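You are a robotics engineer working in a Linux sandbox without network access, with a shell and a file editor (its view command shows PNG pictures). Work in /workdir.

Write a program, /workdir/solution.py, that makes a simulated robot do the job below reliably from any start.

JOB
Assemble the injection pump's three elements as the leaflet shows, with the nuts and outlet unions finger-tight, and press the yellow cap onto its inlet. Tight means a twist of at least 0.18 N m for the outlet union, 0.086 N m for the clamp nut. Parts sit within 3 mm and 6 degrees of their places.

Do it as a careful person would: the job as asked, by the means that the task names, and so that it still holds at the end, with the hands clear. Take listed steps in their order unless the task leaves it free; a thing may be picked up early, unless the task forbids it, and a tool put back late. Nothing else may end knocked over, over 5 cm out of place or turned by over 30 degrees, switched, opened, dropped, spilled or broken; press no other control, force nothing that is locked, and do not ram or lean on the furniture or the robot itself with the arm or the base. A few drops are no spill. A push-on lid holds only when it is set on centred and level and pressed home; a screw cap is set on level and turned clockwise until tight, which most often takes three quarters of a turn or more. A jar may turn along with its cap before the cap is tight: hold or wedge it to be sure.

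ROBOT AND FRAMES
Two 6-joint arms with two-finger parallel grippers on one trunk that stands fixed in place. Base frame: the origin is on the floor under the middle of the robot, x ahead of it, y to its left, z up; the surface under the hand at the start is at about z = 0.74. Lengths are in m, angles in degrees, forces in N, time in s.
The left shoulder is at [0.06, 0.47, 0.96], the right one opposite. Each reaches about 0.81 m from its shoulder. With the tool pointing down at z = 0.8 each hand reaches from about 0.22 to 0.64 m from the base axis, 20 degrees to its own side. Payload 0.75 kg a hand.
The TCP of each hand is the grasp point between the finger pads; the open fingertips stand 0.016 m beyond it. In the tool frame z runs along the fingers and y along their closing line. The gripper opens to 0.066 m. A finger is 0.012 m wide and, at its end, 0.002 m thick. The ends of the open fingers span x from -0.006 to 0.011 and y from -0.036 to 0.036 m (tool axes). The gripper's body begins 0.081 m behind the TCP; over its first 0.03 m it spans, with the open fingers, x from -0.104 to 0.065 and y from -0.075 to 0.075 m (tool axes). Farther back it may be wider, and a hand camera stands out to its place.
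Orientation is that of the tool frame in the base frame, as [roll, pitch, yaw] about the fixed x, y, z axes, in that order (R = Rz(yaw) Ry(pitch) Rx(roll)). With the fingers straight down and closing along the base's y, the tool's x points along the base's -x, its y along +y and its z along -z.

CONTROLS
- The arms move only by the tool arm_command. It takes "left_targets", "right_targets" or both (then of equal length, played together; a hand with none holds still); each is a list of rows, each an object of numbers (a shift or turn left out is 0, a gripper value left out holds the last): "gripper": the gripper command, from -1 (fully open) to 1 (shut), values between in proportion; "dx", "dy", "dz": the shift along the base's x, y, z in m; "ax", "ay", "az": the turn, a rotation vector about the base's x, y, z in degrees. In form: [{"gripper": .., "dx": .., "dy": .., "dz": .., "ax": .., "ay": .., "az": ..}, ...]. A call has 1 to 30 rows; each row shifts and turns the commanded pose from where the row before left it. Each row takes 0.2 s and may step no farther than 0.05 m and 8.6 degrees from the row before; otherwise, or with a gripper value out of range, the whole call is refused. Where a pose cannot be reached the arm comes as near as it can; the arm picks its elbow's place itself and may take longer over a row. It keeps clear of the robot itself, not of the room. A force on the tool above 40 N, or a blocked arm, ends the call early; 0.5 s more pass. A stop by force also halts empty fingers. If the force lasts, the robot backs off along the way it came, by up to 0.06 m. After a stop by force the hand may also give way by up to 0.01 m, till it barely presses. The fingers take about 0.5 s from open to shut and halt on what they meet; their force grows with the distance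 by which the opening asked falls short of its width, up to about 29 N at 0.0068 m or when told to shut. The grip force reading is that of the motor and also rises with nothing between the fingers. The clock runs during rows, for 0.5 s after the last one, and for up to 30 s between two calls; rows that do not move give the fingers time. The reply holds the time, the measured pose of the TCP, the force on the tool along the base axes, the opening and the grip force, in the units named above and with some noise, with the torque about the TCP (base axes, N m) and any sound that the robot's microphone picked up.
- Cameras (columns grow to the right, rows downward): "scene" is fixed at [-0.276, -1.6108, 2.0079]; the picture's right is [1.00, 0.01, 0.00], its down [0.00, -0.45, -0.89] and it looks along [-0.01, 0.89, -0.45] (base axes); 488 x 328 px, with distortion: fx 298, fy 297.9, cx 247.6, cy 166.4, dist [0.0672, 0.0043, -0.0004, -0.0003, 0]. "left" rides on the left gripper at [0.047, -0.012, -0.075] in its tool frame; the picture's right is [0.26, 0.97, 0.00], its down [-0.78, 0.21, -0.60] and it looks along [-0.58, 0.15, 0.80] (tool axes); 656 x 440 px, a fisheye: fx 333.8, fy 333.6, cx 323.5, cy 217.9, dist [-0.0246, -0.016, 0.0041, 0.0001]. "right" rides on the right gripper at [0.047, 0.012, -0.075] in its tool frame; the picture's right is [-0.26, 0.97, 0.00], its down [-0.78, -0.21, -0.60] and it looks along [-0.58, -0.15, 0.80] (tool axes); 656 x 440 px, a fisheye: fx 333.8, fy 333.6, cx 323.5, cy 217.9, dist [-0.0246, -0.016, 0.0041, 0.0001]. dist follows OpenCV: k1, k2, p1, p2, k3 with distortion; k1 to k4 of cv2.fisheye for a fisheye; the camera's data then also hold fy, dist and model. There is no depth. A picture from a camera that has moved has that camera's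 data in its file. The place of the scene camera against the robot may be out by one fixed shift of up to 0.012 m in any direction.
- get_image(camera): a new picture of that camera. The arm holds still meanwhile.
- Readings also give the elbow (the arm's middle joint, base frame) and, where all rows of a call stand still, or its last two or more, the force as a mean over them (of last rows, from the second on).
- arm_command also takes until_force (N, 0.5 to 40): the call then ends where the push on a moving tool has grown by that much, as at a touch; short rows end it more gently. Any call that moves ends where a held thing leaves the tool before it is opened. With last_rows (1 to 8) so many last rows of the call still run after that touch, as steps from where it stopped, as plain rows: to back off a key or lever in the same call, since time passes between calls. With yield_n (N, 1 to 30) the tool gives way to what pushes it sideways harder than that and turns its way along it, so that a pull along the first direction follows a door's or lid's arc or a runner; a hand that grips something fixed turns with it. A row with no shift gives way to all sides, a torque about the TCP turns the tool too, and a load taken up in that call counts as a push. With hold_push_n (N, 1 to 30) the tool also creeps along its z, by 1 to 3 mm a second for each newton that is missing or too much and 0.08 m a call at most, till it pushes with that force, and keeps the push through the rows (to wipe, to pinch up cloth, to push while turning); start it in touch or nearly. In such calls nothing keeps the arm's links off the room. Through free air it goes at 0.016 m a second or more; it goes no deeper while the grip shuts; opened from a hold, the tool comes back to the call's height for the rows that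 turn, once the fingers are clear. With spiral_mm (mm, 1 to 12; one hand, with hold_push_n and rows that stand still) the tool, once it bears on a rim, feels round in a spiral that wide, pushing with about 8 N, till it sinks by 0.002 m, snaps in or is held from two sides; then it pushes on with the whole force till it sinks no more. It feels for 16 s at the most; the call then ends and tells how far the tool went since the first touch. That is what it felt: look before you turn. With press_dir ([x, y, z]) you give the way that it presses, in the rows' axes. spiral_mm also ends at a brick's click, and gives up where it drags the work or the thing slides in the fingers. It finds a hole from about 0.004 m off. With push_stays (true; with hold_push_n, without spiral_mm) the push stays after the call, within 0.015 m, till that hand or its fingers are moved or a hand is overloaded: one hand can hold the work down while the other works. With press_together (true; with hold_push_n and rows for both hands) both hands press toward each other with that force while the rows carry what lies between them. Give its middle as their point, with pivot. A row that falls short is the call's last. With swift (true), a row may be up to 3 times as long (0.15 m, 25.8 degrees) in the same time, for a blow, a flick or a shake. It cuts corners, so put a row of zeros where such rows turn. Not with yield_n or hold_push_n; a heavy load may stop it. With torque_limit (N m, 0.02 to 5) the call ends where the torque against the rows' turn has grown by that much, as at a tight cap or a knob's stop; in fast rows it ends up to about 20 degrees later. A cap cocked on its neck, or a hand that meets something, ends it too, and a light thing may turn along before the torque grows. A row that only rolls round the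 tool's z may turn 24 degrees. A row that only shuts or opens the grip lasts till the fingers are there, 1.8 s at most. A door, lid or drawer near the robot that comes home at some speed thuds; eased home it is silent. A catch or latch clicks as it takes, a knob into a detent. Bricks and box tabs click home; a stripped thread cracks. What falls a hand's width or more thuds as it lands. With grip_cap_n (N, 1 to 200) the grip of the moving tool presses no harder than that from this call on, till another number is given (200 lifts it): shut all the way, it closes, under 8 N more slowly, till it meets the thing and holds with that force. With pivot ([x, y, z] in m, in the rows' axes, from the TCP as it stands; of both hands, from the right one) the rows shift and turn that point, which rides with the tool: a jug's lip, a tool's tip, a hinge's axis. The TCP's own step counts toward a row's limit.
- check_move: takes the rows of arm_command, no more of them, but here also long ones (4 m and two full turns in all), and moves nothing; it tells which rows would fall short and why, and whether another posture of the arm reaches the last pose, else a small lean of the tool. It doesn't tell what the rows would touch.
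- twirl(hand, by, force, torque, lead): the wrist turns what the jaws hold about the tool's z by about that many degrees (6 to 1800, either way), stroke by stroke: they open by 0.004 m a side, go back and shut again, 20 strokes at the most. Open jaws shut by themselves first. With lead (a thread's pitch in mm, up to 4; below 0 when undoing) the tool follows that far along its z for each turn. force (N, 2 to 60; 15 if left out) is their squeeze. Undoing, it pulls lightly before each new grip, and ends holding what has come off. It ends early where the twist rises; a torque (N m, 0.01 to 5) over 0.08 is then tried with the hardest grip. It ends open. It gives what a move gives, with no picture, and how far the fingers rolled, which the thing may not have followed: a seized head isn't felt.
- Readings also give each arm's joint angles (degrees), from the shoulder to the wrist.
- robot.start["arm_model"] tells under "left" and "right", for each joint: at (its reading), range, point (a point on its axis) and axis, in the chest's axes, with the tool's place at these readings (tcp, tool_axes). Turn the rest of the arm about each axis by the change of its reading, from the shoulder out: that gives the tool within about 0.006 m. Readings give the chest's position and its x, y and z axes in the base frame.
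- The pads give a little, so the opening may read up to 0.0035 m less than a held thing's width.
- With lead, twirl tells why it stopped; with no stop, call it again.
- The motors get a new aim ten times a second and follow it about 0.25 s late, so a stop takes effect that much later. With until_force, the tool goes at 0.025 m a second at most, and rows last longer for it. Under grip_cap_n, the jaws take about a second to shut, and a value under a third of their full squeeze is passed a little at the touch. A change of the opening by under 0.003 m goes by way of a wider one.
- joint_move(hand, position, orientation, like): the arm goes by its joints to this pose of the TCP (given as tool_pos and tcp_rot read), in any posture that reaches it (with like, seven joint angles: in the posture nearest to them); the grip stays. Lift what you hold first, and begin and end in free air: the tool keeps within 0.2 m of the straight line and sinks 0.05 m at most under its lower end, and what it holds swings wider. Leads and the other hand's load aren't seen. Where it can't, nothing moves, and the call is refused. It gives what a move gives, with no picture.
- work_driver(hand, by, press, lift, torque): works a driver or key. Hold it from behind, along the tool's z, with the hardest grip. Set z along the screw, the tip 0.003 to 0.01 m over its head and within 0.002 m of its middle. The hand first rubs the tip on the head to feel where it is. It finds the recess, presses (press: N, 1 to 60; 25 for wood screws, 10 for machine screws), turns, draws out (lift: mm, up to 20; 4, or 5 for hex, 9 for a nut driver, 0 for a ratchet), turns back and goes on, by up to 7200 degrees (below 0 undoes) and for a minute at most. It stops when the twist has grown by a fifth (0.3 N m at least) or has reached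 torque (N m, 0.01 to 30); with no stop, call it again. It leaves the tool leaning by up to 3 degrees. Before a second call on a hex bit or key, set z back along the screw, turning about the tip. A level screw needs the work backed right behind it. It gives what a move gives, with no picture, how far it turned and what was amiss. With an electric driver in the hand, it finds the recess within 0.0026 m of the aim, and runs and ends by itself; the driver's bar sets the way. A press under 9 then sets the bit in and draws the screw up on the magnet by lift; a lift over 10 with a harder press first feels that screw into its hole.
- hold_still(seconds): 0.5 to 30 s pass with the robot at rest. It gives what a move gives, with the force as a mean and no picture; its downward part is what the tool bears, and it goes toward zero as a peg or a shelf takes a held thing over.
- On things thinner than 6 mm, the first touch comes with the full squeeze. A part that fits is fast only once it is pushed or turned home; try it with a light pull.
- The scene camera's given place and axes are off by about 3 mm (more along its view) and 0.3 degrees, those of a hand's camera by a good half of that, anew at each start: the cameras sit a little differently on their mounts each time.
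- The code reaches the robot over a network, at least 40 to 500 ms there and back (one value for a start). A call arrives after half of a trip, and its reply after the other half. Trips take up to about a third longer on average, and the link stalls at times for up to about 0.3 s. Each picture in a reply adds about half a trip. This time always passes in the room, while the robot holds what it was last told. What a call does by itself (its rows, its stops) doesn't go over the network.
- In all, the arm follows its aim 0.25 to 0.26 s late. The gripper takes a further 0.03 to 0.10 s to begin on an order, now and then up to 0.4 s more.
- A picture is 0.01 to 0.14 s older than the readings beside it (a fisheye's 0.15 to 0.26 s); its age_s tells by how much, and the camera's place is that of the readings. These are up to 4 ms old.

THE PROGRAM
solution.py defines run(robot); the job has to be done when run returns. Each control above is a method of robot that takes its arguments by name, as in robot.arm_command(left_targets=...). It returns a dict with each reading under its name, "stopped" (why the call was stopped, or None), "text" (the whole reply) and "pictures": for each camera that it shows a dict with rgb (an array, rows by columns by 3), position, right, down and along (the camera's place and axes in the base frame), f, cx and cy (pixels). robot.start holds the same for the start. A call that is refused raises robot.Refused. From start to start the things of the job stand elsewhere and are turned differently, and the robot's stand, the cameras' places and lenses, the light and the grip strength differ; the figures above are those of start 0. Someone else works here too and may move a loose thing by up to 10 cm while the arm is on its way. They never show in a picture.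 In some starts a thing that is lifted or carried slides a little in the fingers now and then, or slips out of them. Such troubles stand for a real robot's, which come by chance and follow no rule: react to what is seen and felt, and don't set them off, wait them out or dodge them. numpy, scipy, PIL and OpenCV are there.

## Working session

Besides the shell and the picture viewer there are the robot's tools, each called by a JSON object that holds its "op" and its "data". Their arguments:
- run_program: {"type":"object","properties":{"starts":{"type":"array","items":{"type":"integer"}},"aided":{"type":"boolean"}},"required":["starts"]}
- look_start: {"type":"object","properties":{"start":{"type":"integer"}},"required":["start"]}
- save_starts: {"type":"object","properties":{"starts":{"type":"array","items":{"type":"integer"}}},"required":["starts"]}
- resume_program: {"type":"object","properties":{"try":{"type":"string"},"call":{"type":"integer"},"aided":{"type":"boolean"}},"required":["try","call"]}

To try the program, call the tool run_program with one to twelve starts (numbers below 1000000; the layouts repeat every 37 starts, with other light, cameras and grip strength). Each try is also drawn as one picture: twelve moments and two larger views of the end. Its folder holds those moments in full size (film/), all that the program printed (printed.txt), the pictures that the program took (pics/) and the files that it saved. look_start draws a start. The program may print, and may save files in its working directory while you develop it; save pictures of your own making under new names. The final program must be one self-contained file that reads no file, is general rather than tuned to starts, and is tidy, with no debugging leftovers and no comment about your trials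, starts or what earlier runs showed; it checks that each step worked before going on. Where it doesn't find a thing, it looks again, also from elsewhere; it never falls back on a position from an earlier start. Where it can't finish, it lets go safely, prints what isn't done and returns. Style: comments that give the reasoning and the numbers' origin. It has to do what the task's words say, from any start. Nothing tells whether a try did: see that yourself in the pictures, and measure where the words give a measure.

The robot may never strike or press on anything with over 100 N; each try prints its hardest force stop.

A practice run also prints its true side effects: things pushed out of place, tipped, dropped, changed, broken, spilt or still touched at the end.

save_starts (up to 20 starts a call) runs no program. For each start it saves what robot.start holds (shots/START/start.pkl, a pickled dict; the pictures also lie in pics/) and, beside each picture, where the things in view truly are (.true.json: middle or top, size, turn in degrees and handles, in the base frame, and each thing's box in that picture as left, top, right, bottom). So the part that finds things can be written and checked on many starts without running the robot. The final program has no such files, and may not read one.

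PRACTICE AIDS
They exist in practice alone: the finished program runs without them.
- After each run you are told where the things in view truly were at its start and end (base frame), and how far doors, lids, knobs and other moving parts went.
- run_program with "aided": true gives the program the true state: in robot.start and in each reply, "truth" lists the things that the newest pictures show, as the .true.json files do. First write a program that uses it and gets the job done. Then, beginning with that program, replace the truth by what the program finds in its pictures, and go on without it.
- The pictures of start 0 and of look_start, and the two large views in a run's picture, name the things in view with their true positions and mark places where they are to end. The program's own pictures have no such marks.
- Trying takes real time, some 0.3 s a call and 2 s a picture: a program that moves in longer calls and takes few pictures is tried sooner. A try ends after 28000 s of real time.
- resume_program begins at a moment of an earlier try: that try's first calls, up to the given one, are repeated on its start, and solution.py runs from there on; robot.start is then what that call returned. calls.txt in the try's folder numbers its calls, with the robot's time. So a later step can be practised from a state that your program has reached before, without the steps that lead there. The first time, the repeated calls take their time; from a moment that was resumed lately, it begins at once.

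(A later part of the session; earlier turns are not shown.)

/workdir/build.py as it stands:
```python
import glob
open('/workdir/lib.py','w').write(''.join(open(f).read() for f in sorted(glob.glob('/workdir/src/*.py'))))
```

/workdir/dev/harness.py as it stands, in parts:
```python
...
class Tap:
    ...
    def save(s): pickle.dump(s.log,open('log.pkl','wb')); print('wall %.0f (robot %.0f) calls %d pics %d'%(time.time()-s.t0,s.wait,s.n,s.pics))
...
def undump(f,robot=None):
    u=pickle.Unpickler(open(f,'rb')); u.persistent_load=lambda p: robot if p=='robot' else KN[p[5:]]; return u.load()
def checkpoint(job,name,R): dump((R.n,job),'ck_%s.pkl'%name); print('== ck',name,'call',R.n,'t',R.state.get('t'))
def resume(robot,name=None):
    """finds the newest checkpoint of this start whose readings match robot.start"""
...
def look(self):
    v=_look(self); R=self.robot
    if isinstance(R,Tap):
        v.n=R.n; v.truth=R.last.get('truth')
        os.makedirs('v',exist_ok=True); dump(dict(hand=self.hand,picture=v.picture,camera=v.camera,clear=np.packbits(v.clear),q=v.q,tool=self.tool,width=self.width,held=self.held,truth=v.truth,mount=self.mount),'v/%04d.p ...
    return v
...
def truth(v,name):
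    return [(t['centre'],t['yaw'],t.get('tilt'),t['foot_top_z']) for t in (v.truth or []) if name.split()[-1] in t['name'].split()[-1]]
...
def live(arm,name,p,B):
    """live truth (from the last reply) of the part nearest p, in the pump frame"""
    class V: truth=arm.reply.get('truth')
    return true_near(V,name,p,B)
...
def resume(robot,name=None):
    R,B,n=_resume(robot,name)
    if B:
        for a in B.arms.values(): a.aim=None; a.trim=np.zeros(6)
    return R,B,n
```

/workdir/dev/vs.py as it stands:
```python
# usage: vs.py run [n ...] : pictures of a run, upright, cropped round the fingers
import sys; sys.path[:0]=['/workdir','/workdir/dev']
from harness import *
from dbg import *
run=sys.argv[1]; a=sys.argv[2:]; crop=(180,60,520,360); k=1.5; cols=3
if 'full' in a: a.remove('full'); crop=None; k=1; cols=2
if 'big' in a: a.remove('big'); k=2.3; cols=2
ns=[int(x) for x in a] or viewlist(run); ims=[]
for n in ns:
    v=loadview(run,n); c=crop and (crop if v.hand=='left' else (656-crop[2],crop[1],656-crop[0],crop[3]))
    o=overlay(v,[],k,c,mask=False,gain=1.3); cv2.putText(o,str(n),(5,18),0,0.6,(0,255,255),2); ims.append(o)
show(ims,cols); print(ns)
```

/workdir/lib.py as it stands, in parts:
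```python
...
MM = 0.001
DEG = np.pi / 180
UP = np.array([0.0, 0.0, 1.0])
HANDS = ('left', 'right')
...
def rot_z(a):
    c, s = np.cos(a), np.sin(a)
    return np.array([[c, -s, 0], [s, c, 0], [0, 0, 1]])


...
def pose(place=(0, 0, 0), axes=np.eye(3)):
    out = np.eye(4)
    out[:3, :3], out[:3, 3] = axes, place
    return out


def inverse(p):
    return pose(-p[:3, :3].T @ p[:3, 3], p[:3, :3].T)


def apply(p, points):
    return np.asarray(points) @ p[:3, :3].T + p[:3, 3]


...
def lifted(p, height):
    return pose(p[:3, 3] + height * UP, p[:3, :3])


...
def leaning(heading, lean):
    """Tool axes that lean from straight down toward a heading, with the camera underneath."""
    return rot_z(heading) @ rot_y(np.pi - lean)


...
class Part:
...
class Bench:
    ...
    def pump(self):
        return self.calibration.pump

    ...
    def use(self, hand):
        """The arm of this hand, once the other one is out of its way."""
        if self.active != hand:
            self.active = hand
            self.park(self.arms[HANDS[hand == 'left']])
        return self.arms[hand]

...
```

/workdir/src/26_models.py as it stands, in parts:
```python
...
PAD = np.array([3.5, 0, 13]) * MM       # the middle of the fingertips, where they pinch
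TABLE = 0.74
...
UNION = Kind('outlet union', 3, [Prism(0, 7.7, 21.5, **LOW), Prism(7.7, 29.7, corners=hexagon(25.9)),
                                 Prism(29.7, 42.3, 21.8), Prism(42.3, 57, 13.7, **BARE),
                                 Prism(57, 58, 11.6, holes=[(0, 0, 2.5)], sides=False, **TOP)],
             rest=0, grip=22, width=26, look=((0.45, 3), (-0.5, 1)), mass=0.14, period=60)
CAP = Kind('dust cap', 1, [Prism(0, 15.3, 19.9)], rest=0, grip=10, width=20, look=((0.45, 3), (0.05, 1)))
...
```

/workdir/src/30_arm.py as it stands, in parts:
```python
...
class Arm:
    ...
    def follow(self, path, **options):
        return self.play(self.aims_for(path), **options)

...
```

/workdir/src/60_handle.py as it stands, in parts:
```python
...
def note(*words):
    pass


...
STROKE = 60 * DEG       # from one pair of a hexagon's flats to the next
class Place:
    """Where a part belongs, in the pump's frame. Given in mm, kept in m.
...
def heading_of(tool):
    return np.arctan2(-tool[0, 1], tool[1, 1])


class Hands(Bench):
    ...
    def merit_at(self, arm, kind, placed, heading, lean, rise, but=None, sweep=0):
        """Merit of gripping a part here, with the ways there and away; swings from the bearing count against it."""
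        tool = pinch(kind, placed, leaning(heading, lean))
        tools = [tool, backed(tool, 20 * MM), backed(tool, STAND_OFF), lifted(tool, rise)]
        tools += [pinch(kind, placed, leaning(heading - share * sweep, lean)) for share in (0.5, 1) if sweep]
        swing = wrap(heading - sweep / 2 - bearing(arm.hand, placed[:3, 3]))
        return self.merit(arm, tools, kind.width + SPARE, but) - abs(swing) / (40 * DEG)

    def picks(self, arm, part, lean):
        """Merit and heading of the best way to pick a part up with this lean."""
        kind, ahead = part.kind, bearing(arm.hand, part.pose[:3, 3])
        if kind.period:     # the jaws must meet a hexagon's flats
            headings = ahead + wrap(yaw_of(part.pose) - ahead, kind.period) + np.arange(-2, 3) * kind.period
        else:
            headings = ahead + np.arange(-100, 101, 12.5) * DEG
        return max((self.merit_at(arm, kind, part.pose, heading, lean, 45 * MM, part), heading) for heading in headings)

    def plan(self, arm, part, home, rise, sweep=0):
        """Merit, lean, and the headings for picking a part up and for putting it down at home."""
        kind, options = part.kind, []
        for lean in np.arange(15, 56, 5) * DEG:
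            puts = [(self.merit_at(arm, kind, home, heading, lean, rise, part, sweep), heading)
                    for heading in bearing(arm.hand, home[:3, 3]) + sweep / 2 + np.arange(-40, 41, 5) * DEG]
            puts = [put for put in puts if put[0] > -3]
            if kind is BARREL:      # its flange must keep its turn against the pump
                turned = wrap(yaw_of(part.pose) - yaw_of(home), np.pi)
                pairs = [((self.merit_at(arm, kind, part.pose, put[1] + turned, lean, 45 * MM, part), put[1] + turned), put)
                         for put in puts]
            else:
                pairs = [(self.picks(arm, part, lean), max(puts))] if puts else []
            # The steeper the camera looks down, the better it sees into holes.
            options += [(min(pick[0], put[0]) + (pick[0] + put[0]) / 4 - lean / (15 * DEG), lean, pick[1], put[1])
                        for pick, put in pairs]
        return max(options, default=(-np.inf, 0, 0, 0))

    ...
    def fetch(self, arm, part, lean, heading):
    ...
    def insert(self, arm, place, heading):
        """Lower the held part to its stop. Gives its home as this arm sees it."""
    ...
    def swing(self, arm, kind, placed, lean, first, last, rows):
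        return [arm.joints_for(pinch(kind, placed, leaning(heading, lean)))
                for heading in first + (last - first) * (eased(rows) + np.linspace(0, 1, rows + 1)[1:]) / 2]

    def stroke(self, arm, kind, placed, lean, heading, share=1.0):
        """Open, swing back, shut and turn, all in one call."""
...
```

```bash
cd /workdir; sed -i 's/rest=0, grip=22, width=26/rest=0, grip=29, width=26/' src/26_models.py
python3 - <<'E'
p='/workdir/src/60_handle.py'; s=open(p).read()
s=s.replace("leaning(heading - share * sweep, lean)) for share in (0.5, 1) if sweep]","leaning(heading + share * sweep, lean))\n                  for share in (-0.5, -0.25, 0.25, 0.5) if sweep]").replace("heading - sweep / 2 - bearing","heading - bearing").replace("+ sweep / 2 + np.arange","+ np.arange")
open(p,'w').write(s)
E
python3 build.py
cat > dev/t24.py <<'E'
import sys; sys.path[:0]=['/workdir','/workdir/dev']
from harness import *
n,B=undump('runs/031_start0/ck_spring3.pkl'); P0=B.pump.copy(); B.__class__=Hands; K=UNION
for xy in ((0.572,0.040),(0.573,0.020)):
  B.calibration.pump=pose((*xy,0.863),P0[:3,:3])
  for y in (0,-50,50):
    for hand in HANDS:
        part=Part(K,pose((0.38,0.02,TABLE),rot_z(0.3))) if hand=='left' else [p for p in B.loose if p.kind is K][1]
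        m,l,a,b=B.plan(B.arms[hand],part,B.pump@pose((0,y*MM,0.017)),0.05,STROKE); note(xy,y,hand,m,l/DEG,a/DEG,b/DEG)
E
python3 dev/t24.py
cat > solution.py <<'E'
import sys; sys.path[:0]=['/workdir','/workdir/dev']
from harness import *
def run(robot):
    R,B,name=resume(robot); B.__class__=Hands
    try:
      K=UNION; arm=B.use('right'); place=Place(K,0,-50,17,41,6,1.5)
      m,lean,pick,put,part=max(((*B.plan(arm,p,B.pump@place.pose,0.05,STROKE),p) for p in B.loose if p.kind is K),key=lambda o:o[0]); note('plan',m,lean/DEG,pick/DEG,put/DEG)
      B.fetch(arm,part,lean,pick); B.lp=(lean,put,place); checkpoint(B,'unionheld',R)
      home=B.insert(arm,place,put); h=place.stop; v=arm.look(); U=lambda: live(arm,'union',home[:3,3],B); note(truth(v,'union'),truth(v,'spring'))
      def where():
          t=arm.tool; return np.r_[(apply(inverse(home),apply(t,PAD))-K.grip*UP)/MM,heading_of(t)/DEG]
      arm.follow(B.swing(arm,K,lifted(home,h-3*MM),lean,put,put-STROKE/2,8)); arm.held=None; note(where(),U()); put+=STROKE/2
      for k in range(6):
          h=max(h-place.pitch/6,0)
          ok=B.stroke(arm,K,lifted(home,h),lean,put)
          note(k,h/MM,ok,where(),arm.width/MM,arm.reply['right_torque'][2],U())
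      v=arm.look(); note(truth(v,'union'),truth(v,'spring')); B.home=home; B.lp=(lean,put,place)
      checkpoint(B,'unionturn',R)
    finally: R.save()
E
```

```text
(0.572, 0.04) 0 left 6.15 35.00 -102.81 -40.03
(0.572, 0.04) 0 right -inf 0.0000 0.0000 0.0000
(0.572, 0.04) -50 left -1.38 45.00 -102.81 -43.13
(0.572, 0.04) -50 right 5.49 50.00 32.18 36.91
(0.572, 0.04) 50 left 8.49 30.00 -102.81 -36.61
(0.572, 0.04) 50 right -inf 0.0000 0.0000 0.0000
(0.573, 0.02) 0 left 2.94 40.00 -102.81 -41.26
(0.573, 0.02) 0 right -4.49 50.00 32.18 43.69
(0.573, 0.02) -50 left -4.78 50.00 -102.81 -44.24
(0.573, 0.02) -50 right 6.26 35.00 32.18 40.59
(0.573, 0.02) 50 left 8.26 30.00 -102.81 -37.97
(0.573, 0.02) 50 right -inf 0.0000 0.0000 0.0000
```

{"op": "resume_program", "data": {"try": "031_start0", "call": 667, "aided": true}}

```text
start 0: the program ran to its end; ended at 1589 s after 32 calls; force stops 0; side effects: inject union2 is still touched; picture: runs/033_start0/film.png
truly, at the start (base frame, m): flanged barrel middle [0.65, 0.363, 0.776], turned -90.0 degrees; valve seat middle [0.453, 0.29, 0.751], turned -72.0 degrees; delivery valve middle [0.495, 0.353, 0.759], turned -90.0 degrees; delivery spring middle [0.498, -0.182, 0.755], turned -103.0 degrees; flanged barrel middle [0.65, 0.305, 0.776], turned -90.0 degrees; valve seat middle [0.529, 0.255, 0.751], turned -97.0 degrees; delivery valve middle [0.495, 0.295, 0.759], turned -90.0 degrees; delivery spring middle [0.495, -0.239, 0.755], turned -89.0 degrees; flanged barrel middle [0.65, 0.247, 0.776], turned -90.0 degrees; valve seat middle [0.443, 0.117, 0.751], turned -79.0 degrees; delivery valve middle [0.495, 0.237, 0.759], turned -90.0 degrees; delivery spring middle [0.503, -0.289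, 0.755], turned -84.0 degrees; clamp plate middle [0.65, -0.28, 0.759], turned -90.0 degrees; outlet union middle [0.676, -0.125, 0.769], turned -80.0 degrees; outlet union middle [0.575, -0.222, 0.769], turned -90.0 degrees; outlet union middle [0.578, -0.331, 0.769], turned -101.0 degrees
truly, at the end (base frame, m): flanged barrel middle [0.565, 0.08, 0.858], turned -90.0 degrees; valve seat middle [0.565, 0.08, 0.885], turned -130.0 degrees; delivery valve middle [0.566, 0.03, 0.896], turned -164.0 degrees; delivery spring middle [0.564, -0.02, 0.912], turned -131.0 degrees; flanged barrel middle [0.565, 0.03, 0.858], turned -90.0 degrees; valve seat middle [0.565, 0.03, 0.885], turned -152.0 degrees; delivery valve middle [0.566, 0.08, 0.896], turned -142.0 degrees; delivery spring middle [0.565, 0.08, 0.912], turned -59.0 degrees; flanged barrel middle [0.565, -0.02, 0.858], turned -90.0 degrees; valve seat middle [0.564, -0.02, 0.885], turned -116.0 degrees; delivery valve middle [0.564, -0.02, 0.895], turned -144.0 degrees; delivery spring middle [0.566, 0.031, 0.912], turned -89.0 degrees; clamp plate middle [0.565, 0.029, 0.873], turned -90.0 degrees; outlet union middle [0.676, -0.125, 0.769], turned -80.0 degrees; outlet union middle [0.575, -0.222, 0.769], turned -90.0 degrees; outlet union middle [0.565, -0.02, 0.913], turned -49.0 degrees
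resumed from 031_start0/ck_spring3.pkl 0.7
plan 7.24 45.00 -38.02 41.88
inspect [ 0.1 -0.3 0.2 0.1 -0.1 -2.9] 0.62 253
hone [ 0.1 0.2 -1.3]
closed 0.0250 [ 0.2 -0.9 1.3 0.2 0.1 -0.3]
lifted True 0.0250 [-1.2 0. -1.8 0.  0.3 -0.1]
== ck unionheld call 675 t 1533.1
in hand [ 1.1 0.8 -0.6 -0.6 1.2 -1.6] 0.51 357
pump [0.4 0.3 0.1 0. 0. 0. ] 0.61 530
hone [ 0.9 0.5 -1.1]
hone [-1.6 0.4 0.7]
hone [-0.4 -0.2 0. ]
  at [ 1.2  0.8  7.3 -0.1 -0.4 100.2]
[([0.676, -0.125, 0.769], -80.0, 0, [0.74, 0.798]), ([0.575, -0.222, 0.769], -90.0, 0, [0.74, 0.798]), ([0.565, -0.02, 0.915], -19.0, 0, [0.886, 0.944])] [([0.564, -0.02, 0.912], -131.0, 0, [0.903, 0.921]), ([0.565, 0.08, 0.912], -59.0, 0, [0.903, 0.921]), ([0.566, 0.031, 0.912], -89.0, 0, [0.903, 0.921])]
[ 0.6 0.1 9.4 12.5] ([0.0, -50.0, 52.0], -48.0, 0, 23)
0 5.75 True [-1. -0.2 5.7 11.4] 25.20 0.16 ([0.0, -50.0, 52.0], -108.0, 0, 23)
1 5.50 True [-0.5 -0.1 5.5 11.8] 25.40 0.15 ([0.0, -50.0, 51.0], -168.0, 0, 22)
2 5.25 True [-2.1 -0.2 4.9 11.4] 25.60 0.14 ([0.0, -50.0, 51.0], 131.0, 0, 22)
3 5.00 True [-0.7 0.1 5.3 11.6] 25.60 0.12 ([0.0, -50.0, 51.0], 72.0, 0, 22)
4 4.75 True [-1.1 0.  4.5 11.3] 25.20 0.15 ([0.0, -50.0, 51.0], 11.0, 0, 22)
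5 4.50 True [-1.9 -0.1 5.3 11.3] 25.20 0.10 ([0.0, -50.0, 50.0], -49.0, 0, 21)
[([0.676, -0.125, 0.769], -80.0, 0, [0.74, 0.798]), ([0.575, -0.222, 0.769], -90.0, 0, [0.74, 0.798]), ([0.565, -0.02, 0.913], -49.0, 0, [0.884, 0.942])] [([0.564, -0.02, 0.912], -131.0, 0, [0.903, 0.921]), ([0.565, 0.08, 0.912], -59.0, 0, [0.903, 0.921]), ([0.566, 0.031, 0.912], -89.0, 0, [0.903, 0.921])]
== ck unionturn call 699 t 1588.1
wall 188 (robot 186) calls 699 pics 4
```

```bash
cd /workdir; python3 dev/vs.py 033 big
```

```text
[671, 679, 684, 699]
```

View /workdir/pics/m1.png

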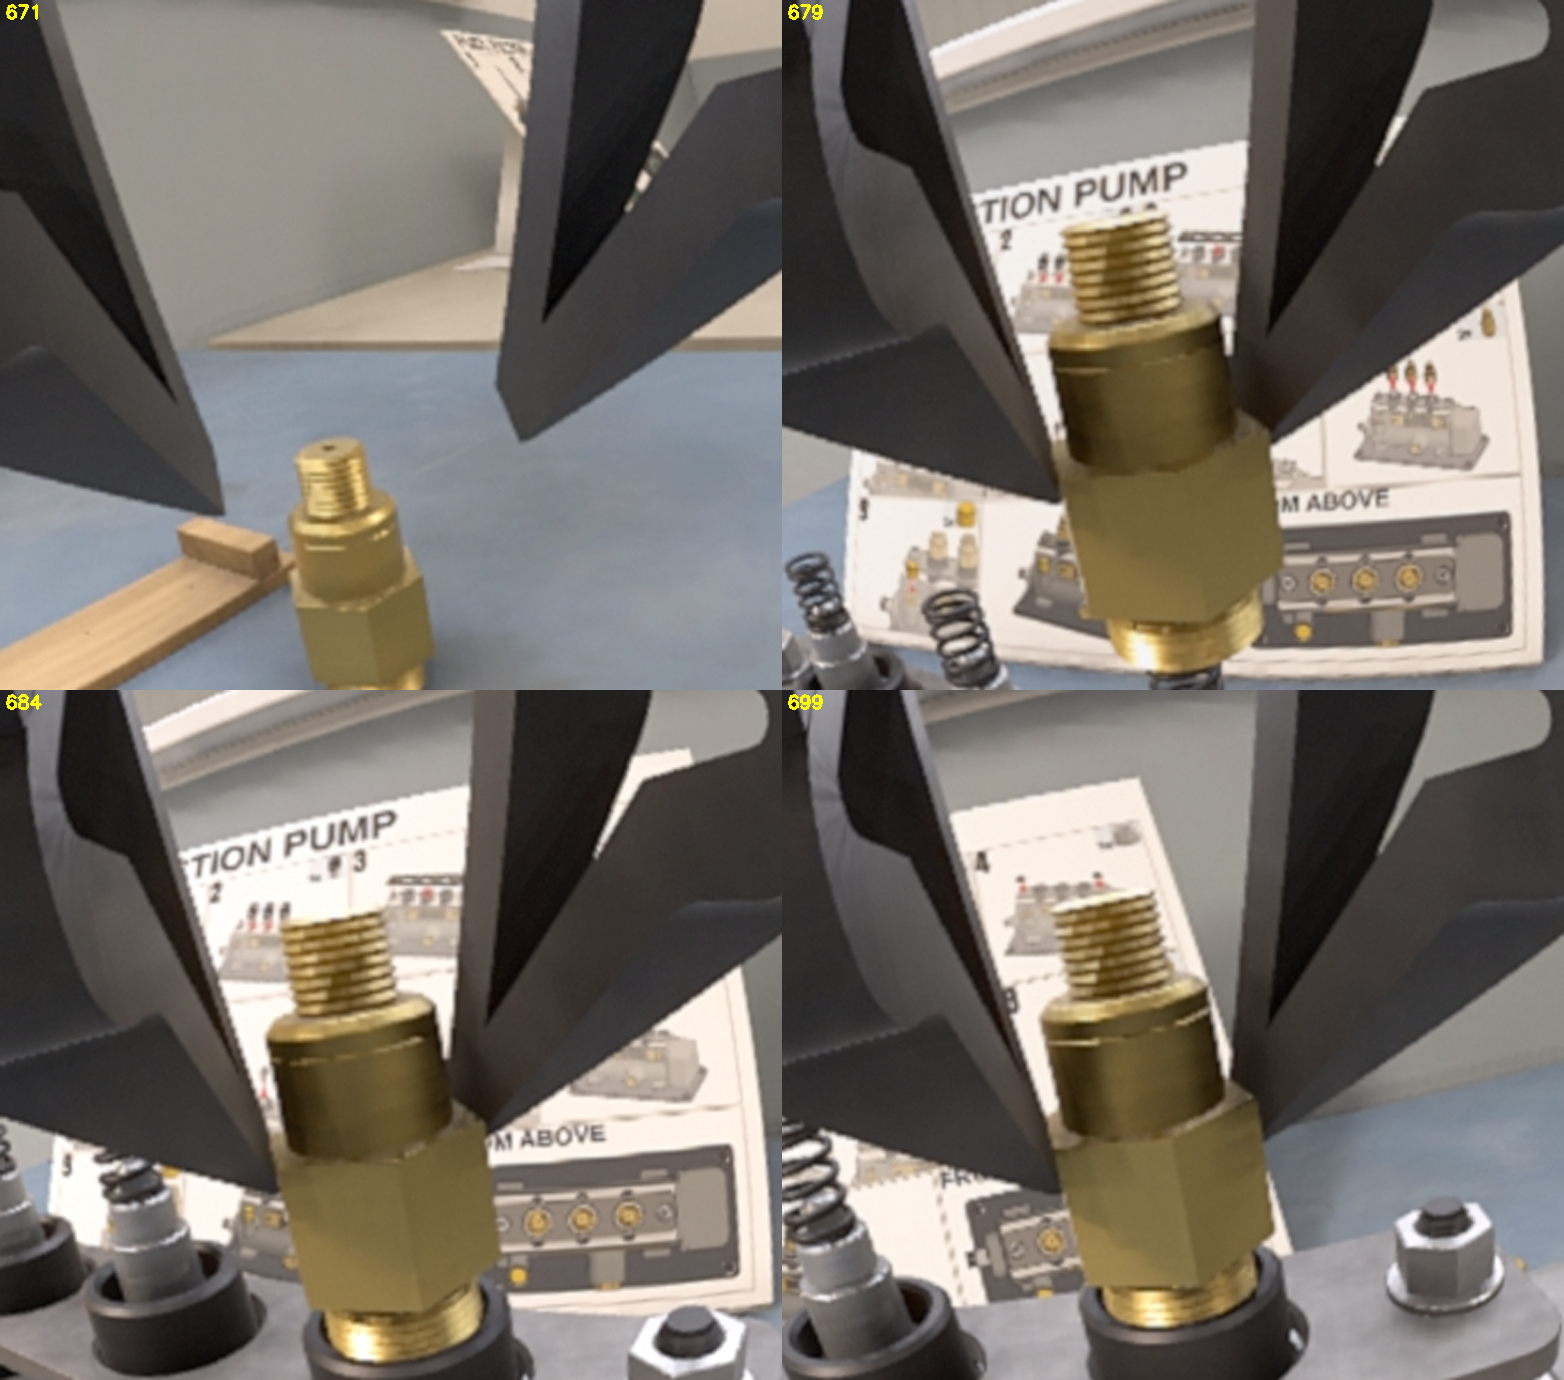

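```bash
cd /workdir; ls; wc -l src/*.py dev/harness.py solution.py build.py; ls runs | tail -8
```

```text
__pycache__
build.py
dev
lib.py
mont.py
pics
runs
shots
solution.py
src
start0
tab.py
  154 src/10_kin.py
  150 src/20_shape.py
   82 src/22_view.py
   89 src/24_fit.py
  113 src/26_models.py
  158 src/30_arm.py
   85 src/40_calib.py
  142 src/42_search.py
  164 src/50_bench.py
  220 src/60_handle.py
   91 dev/harness.py
   19 solution.py
    2 build.py
 1469 total
026_start0
027_start0
028_start0
029_start0
030_start0
031_start0
032_start0
033_start0
```

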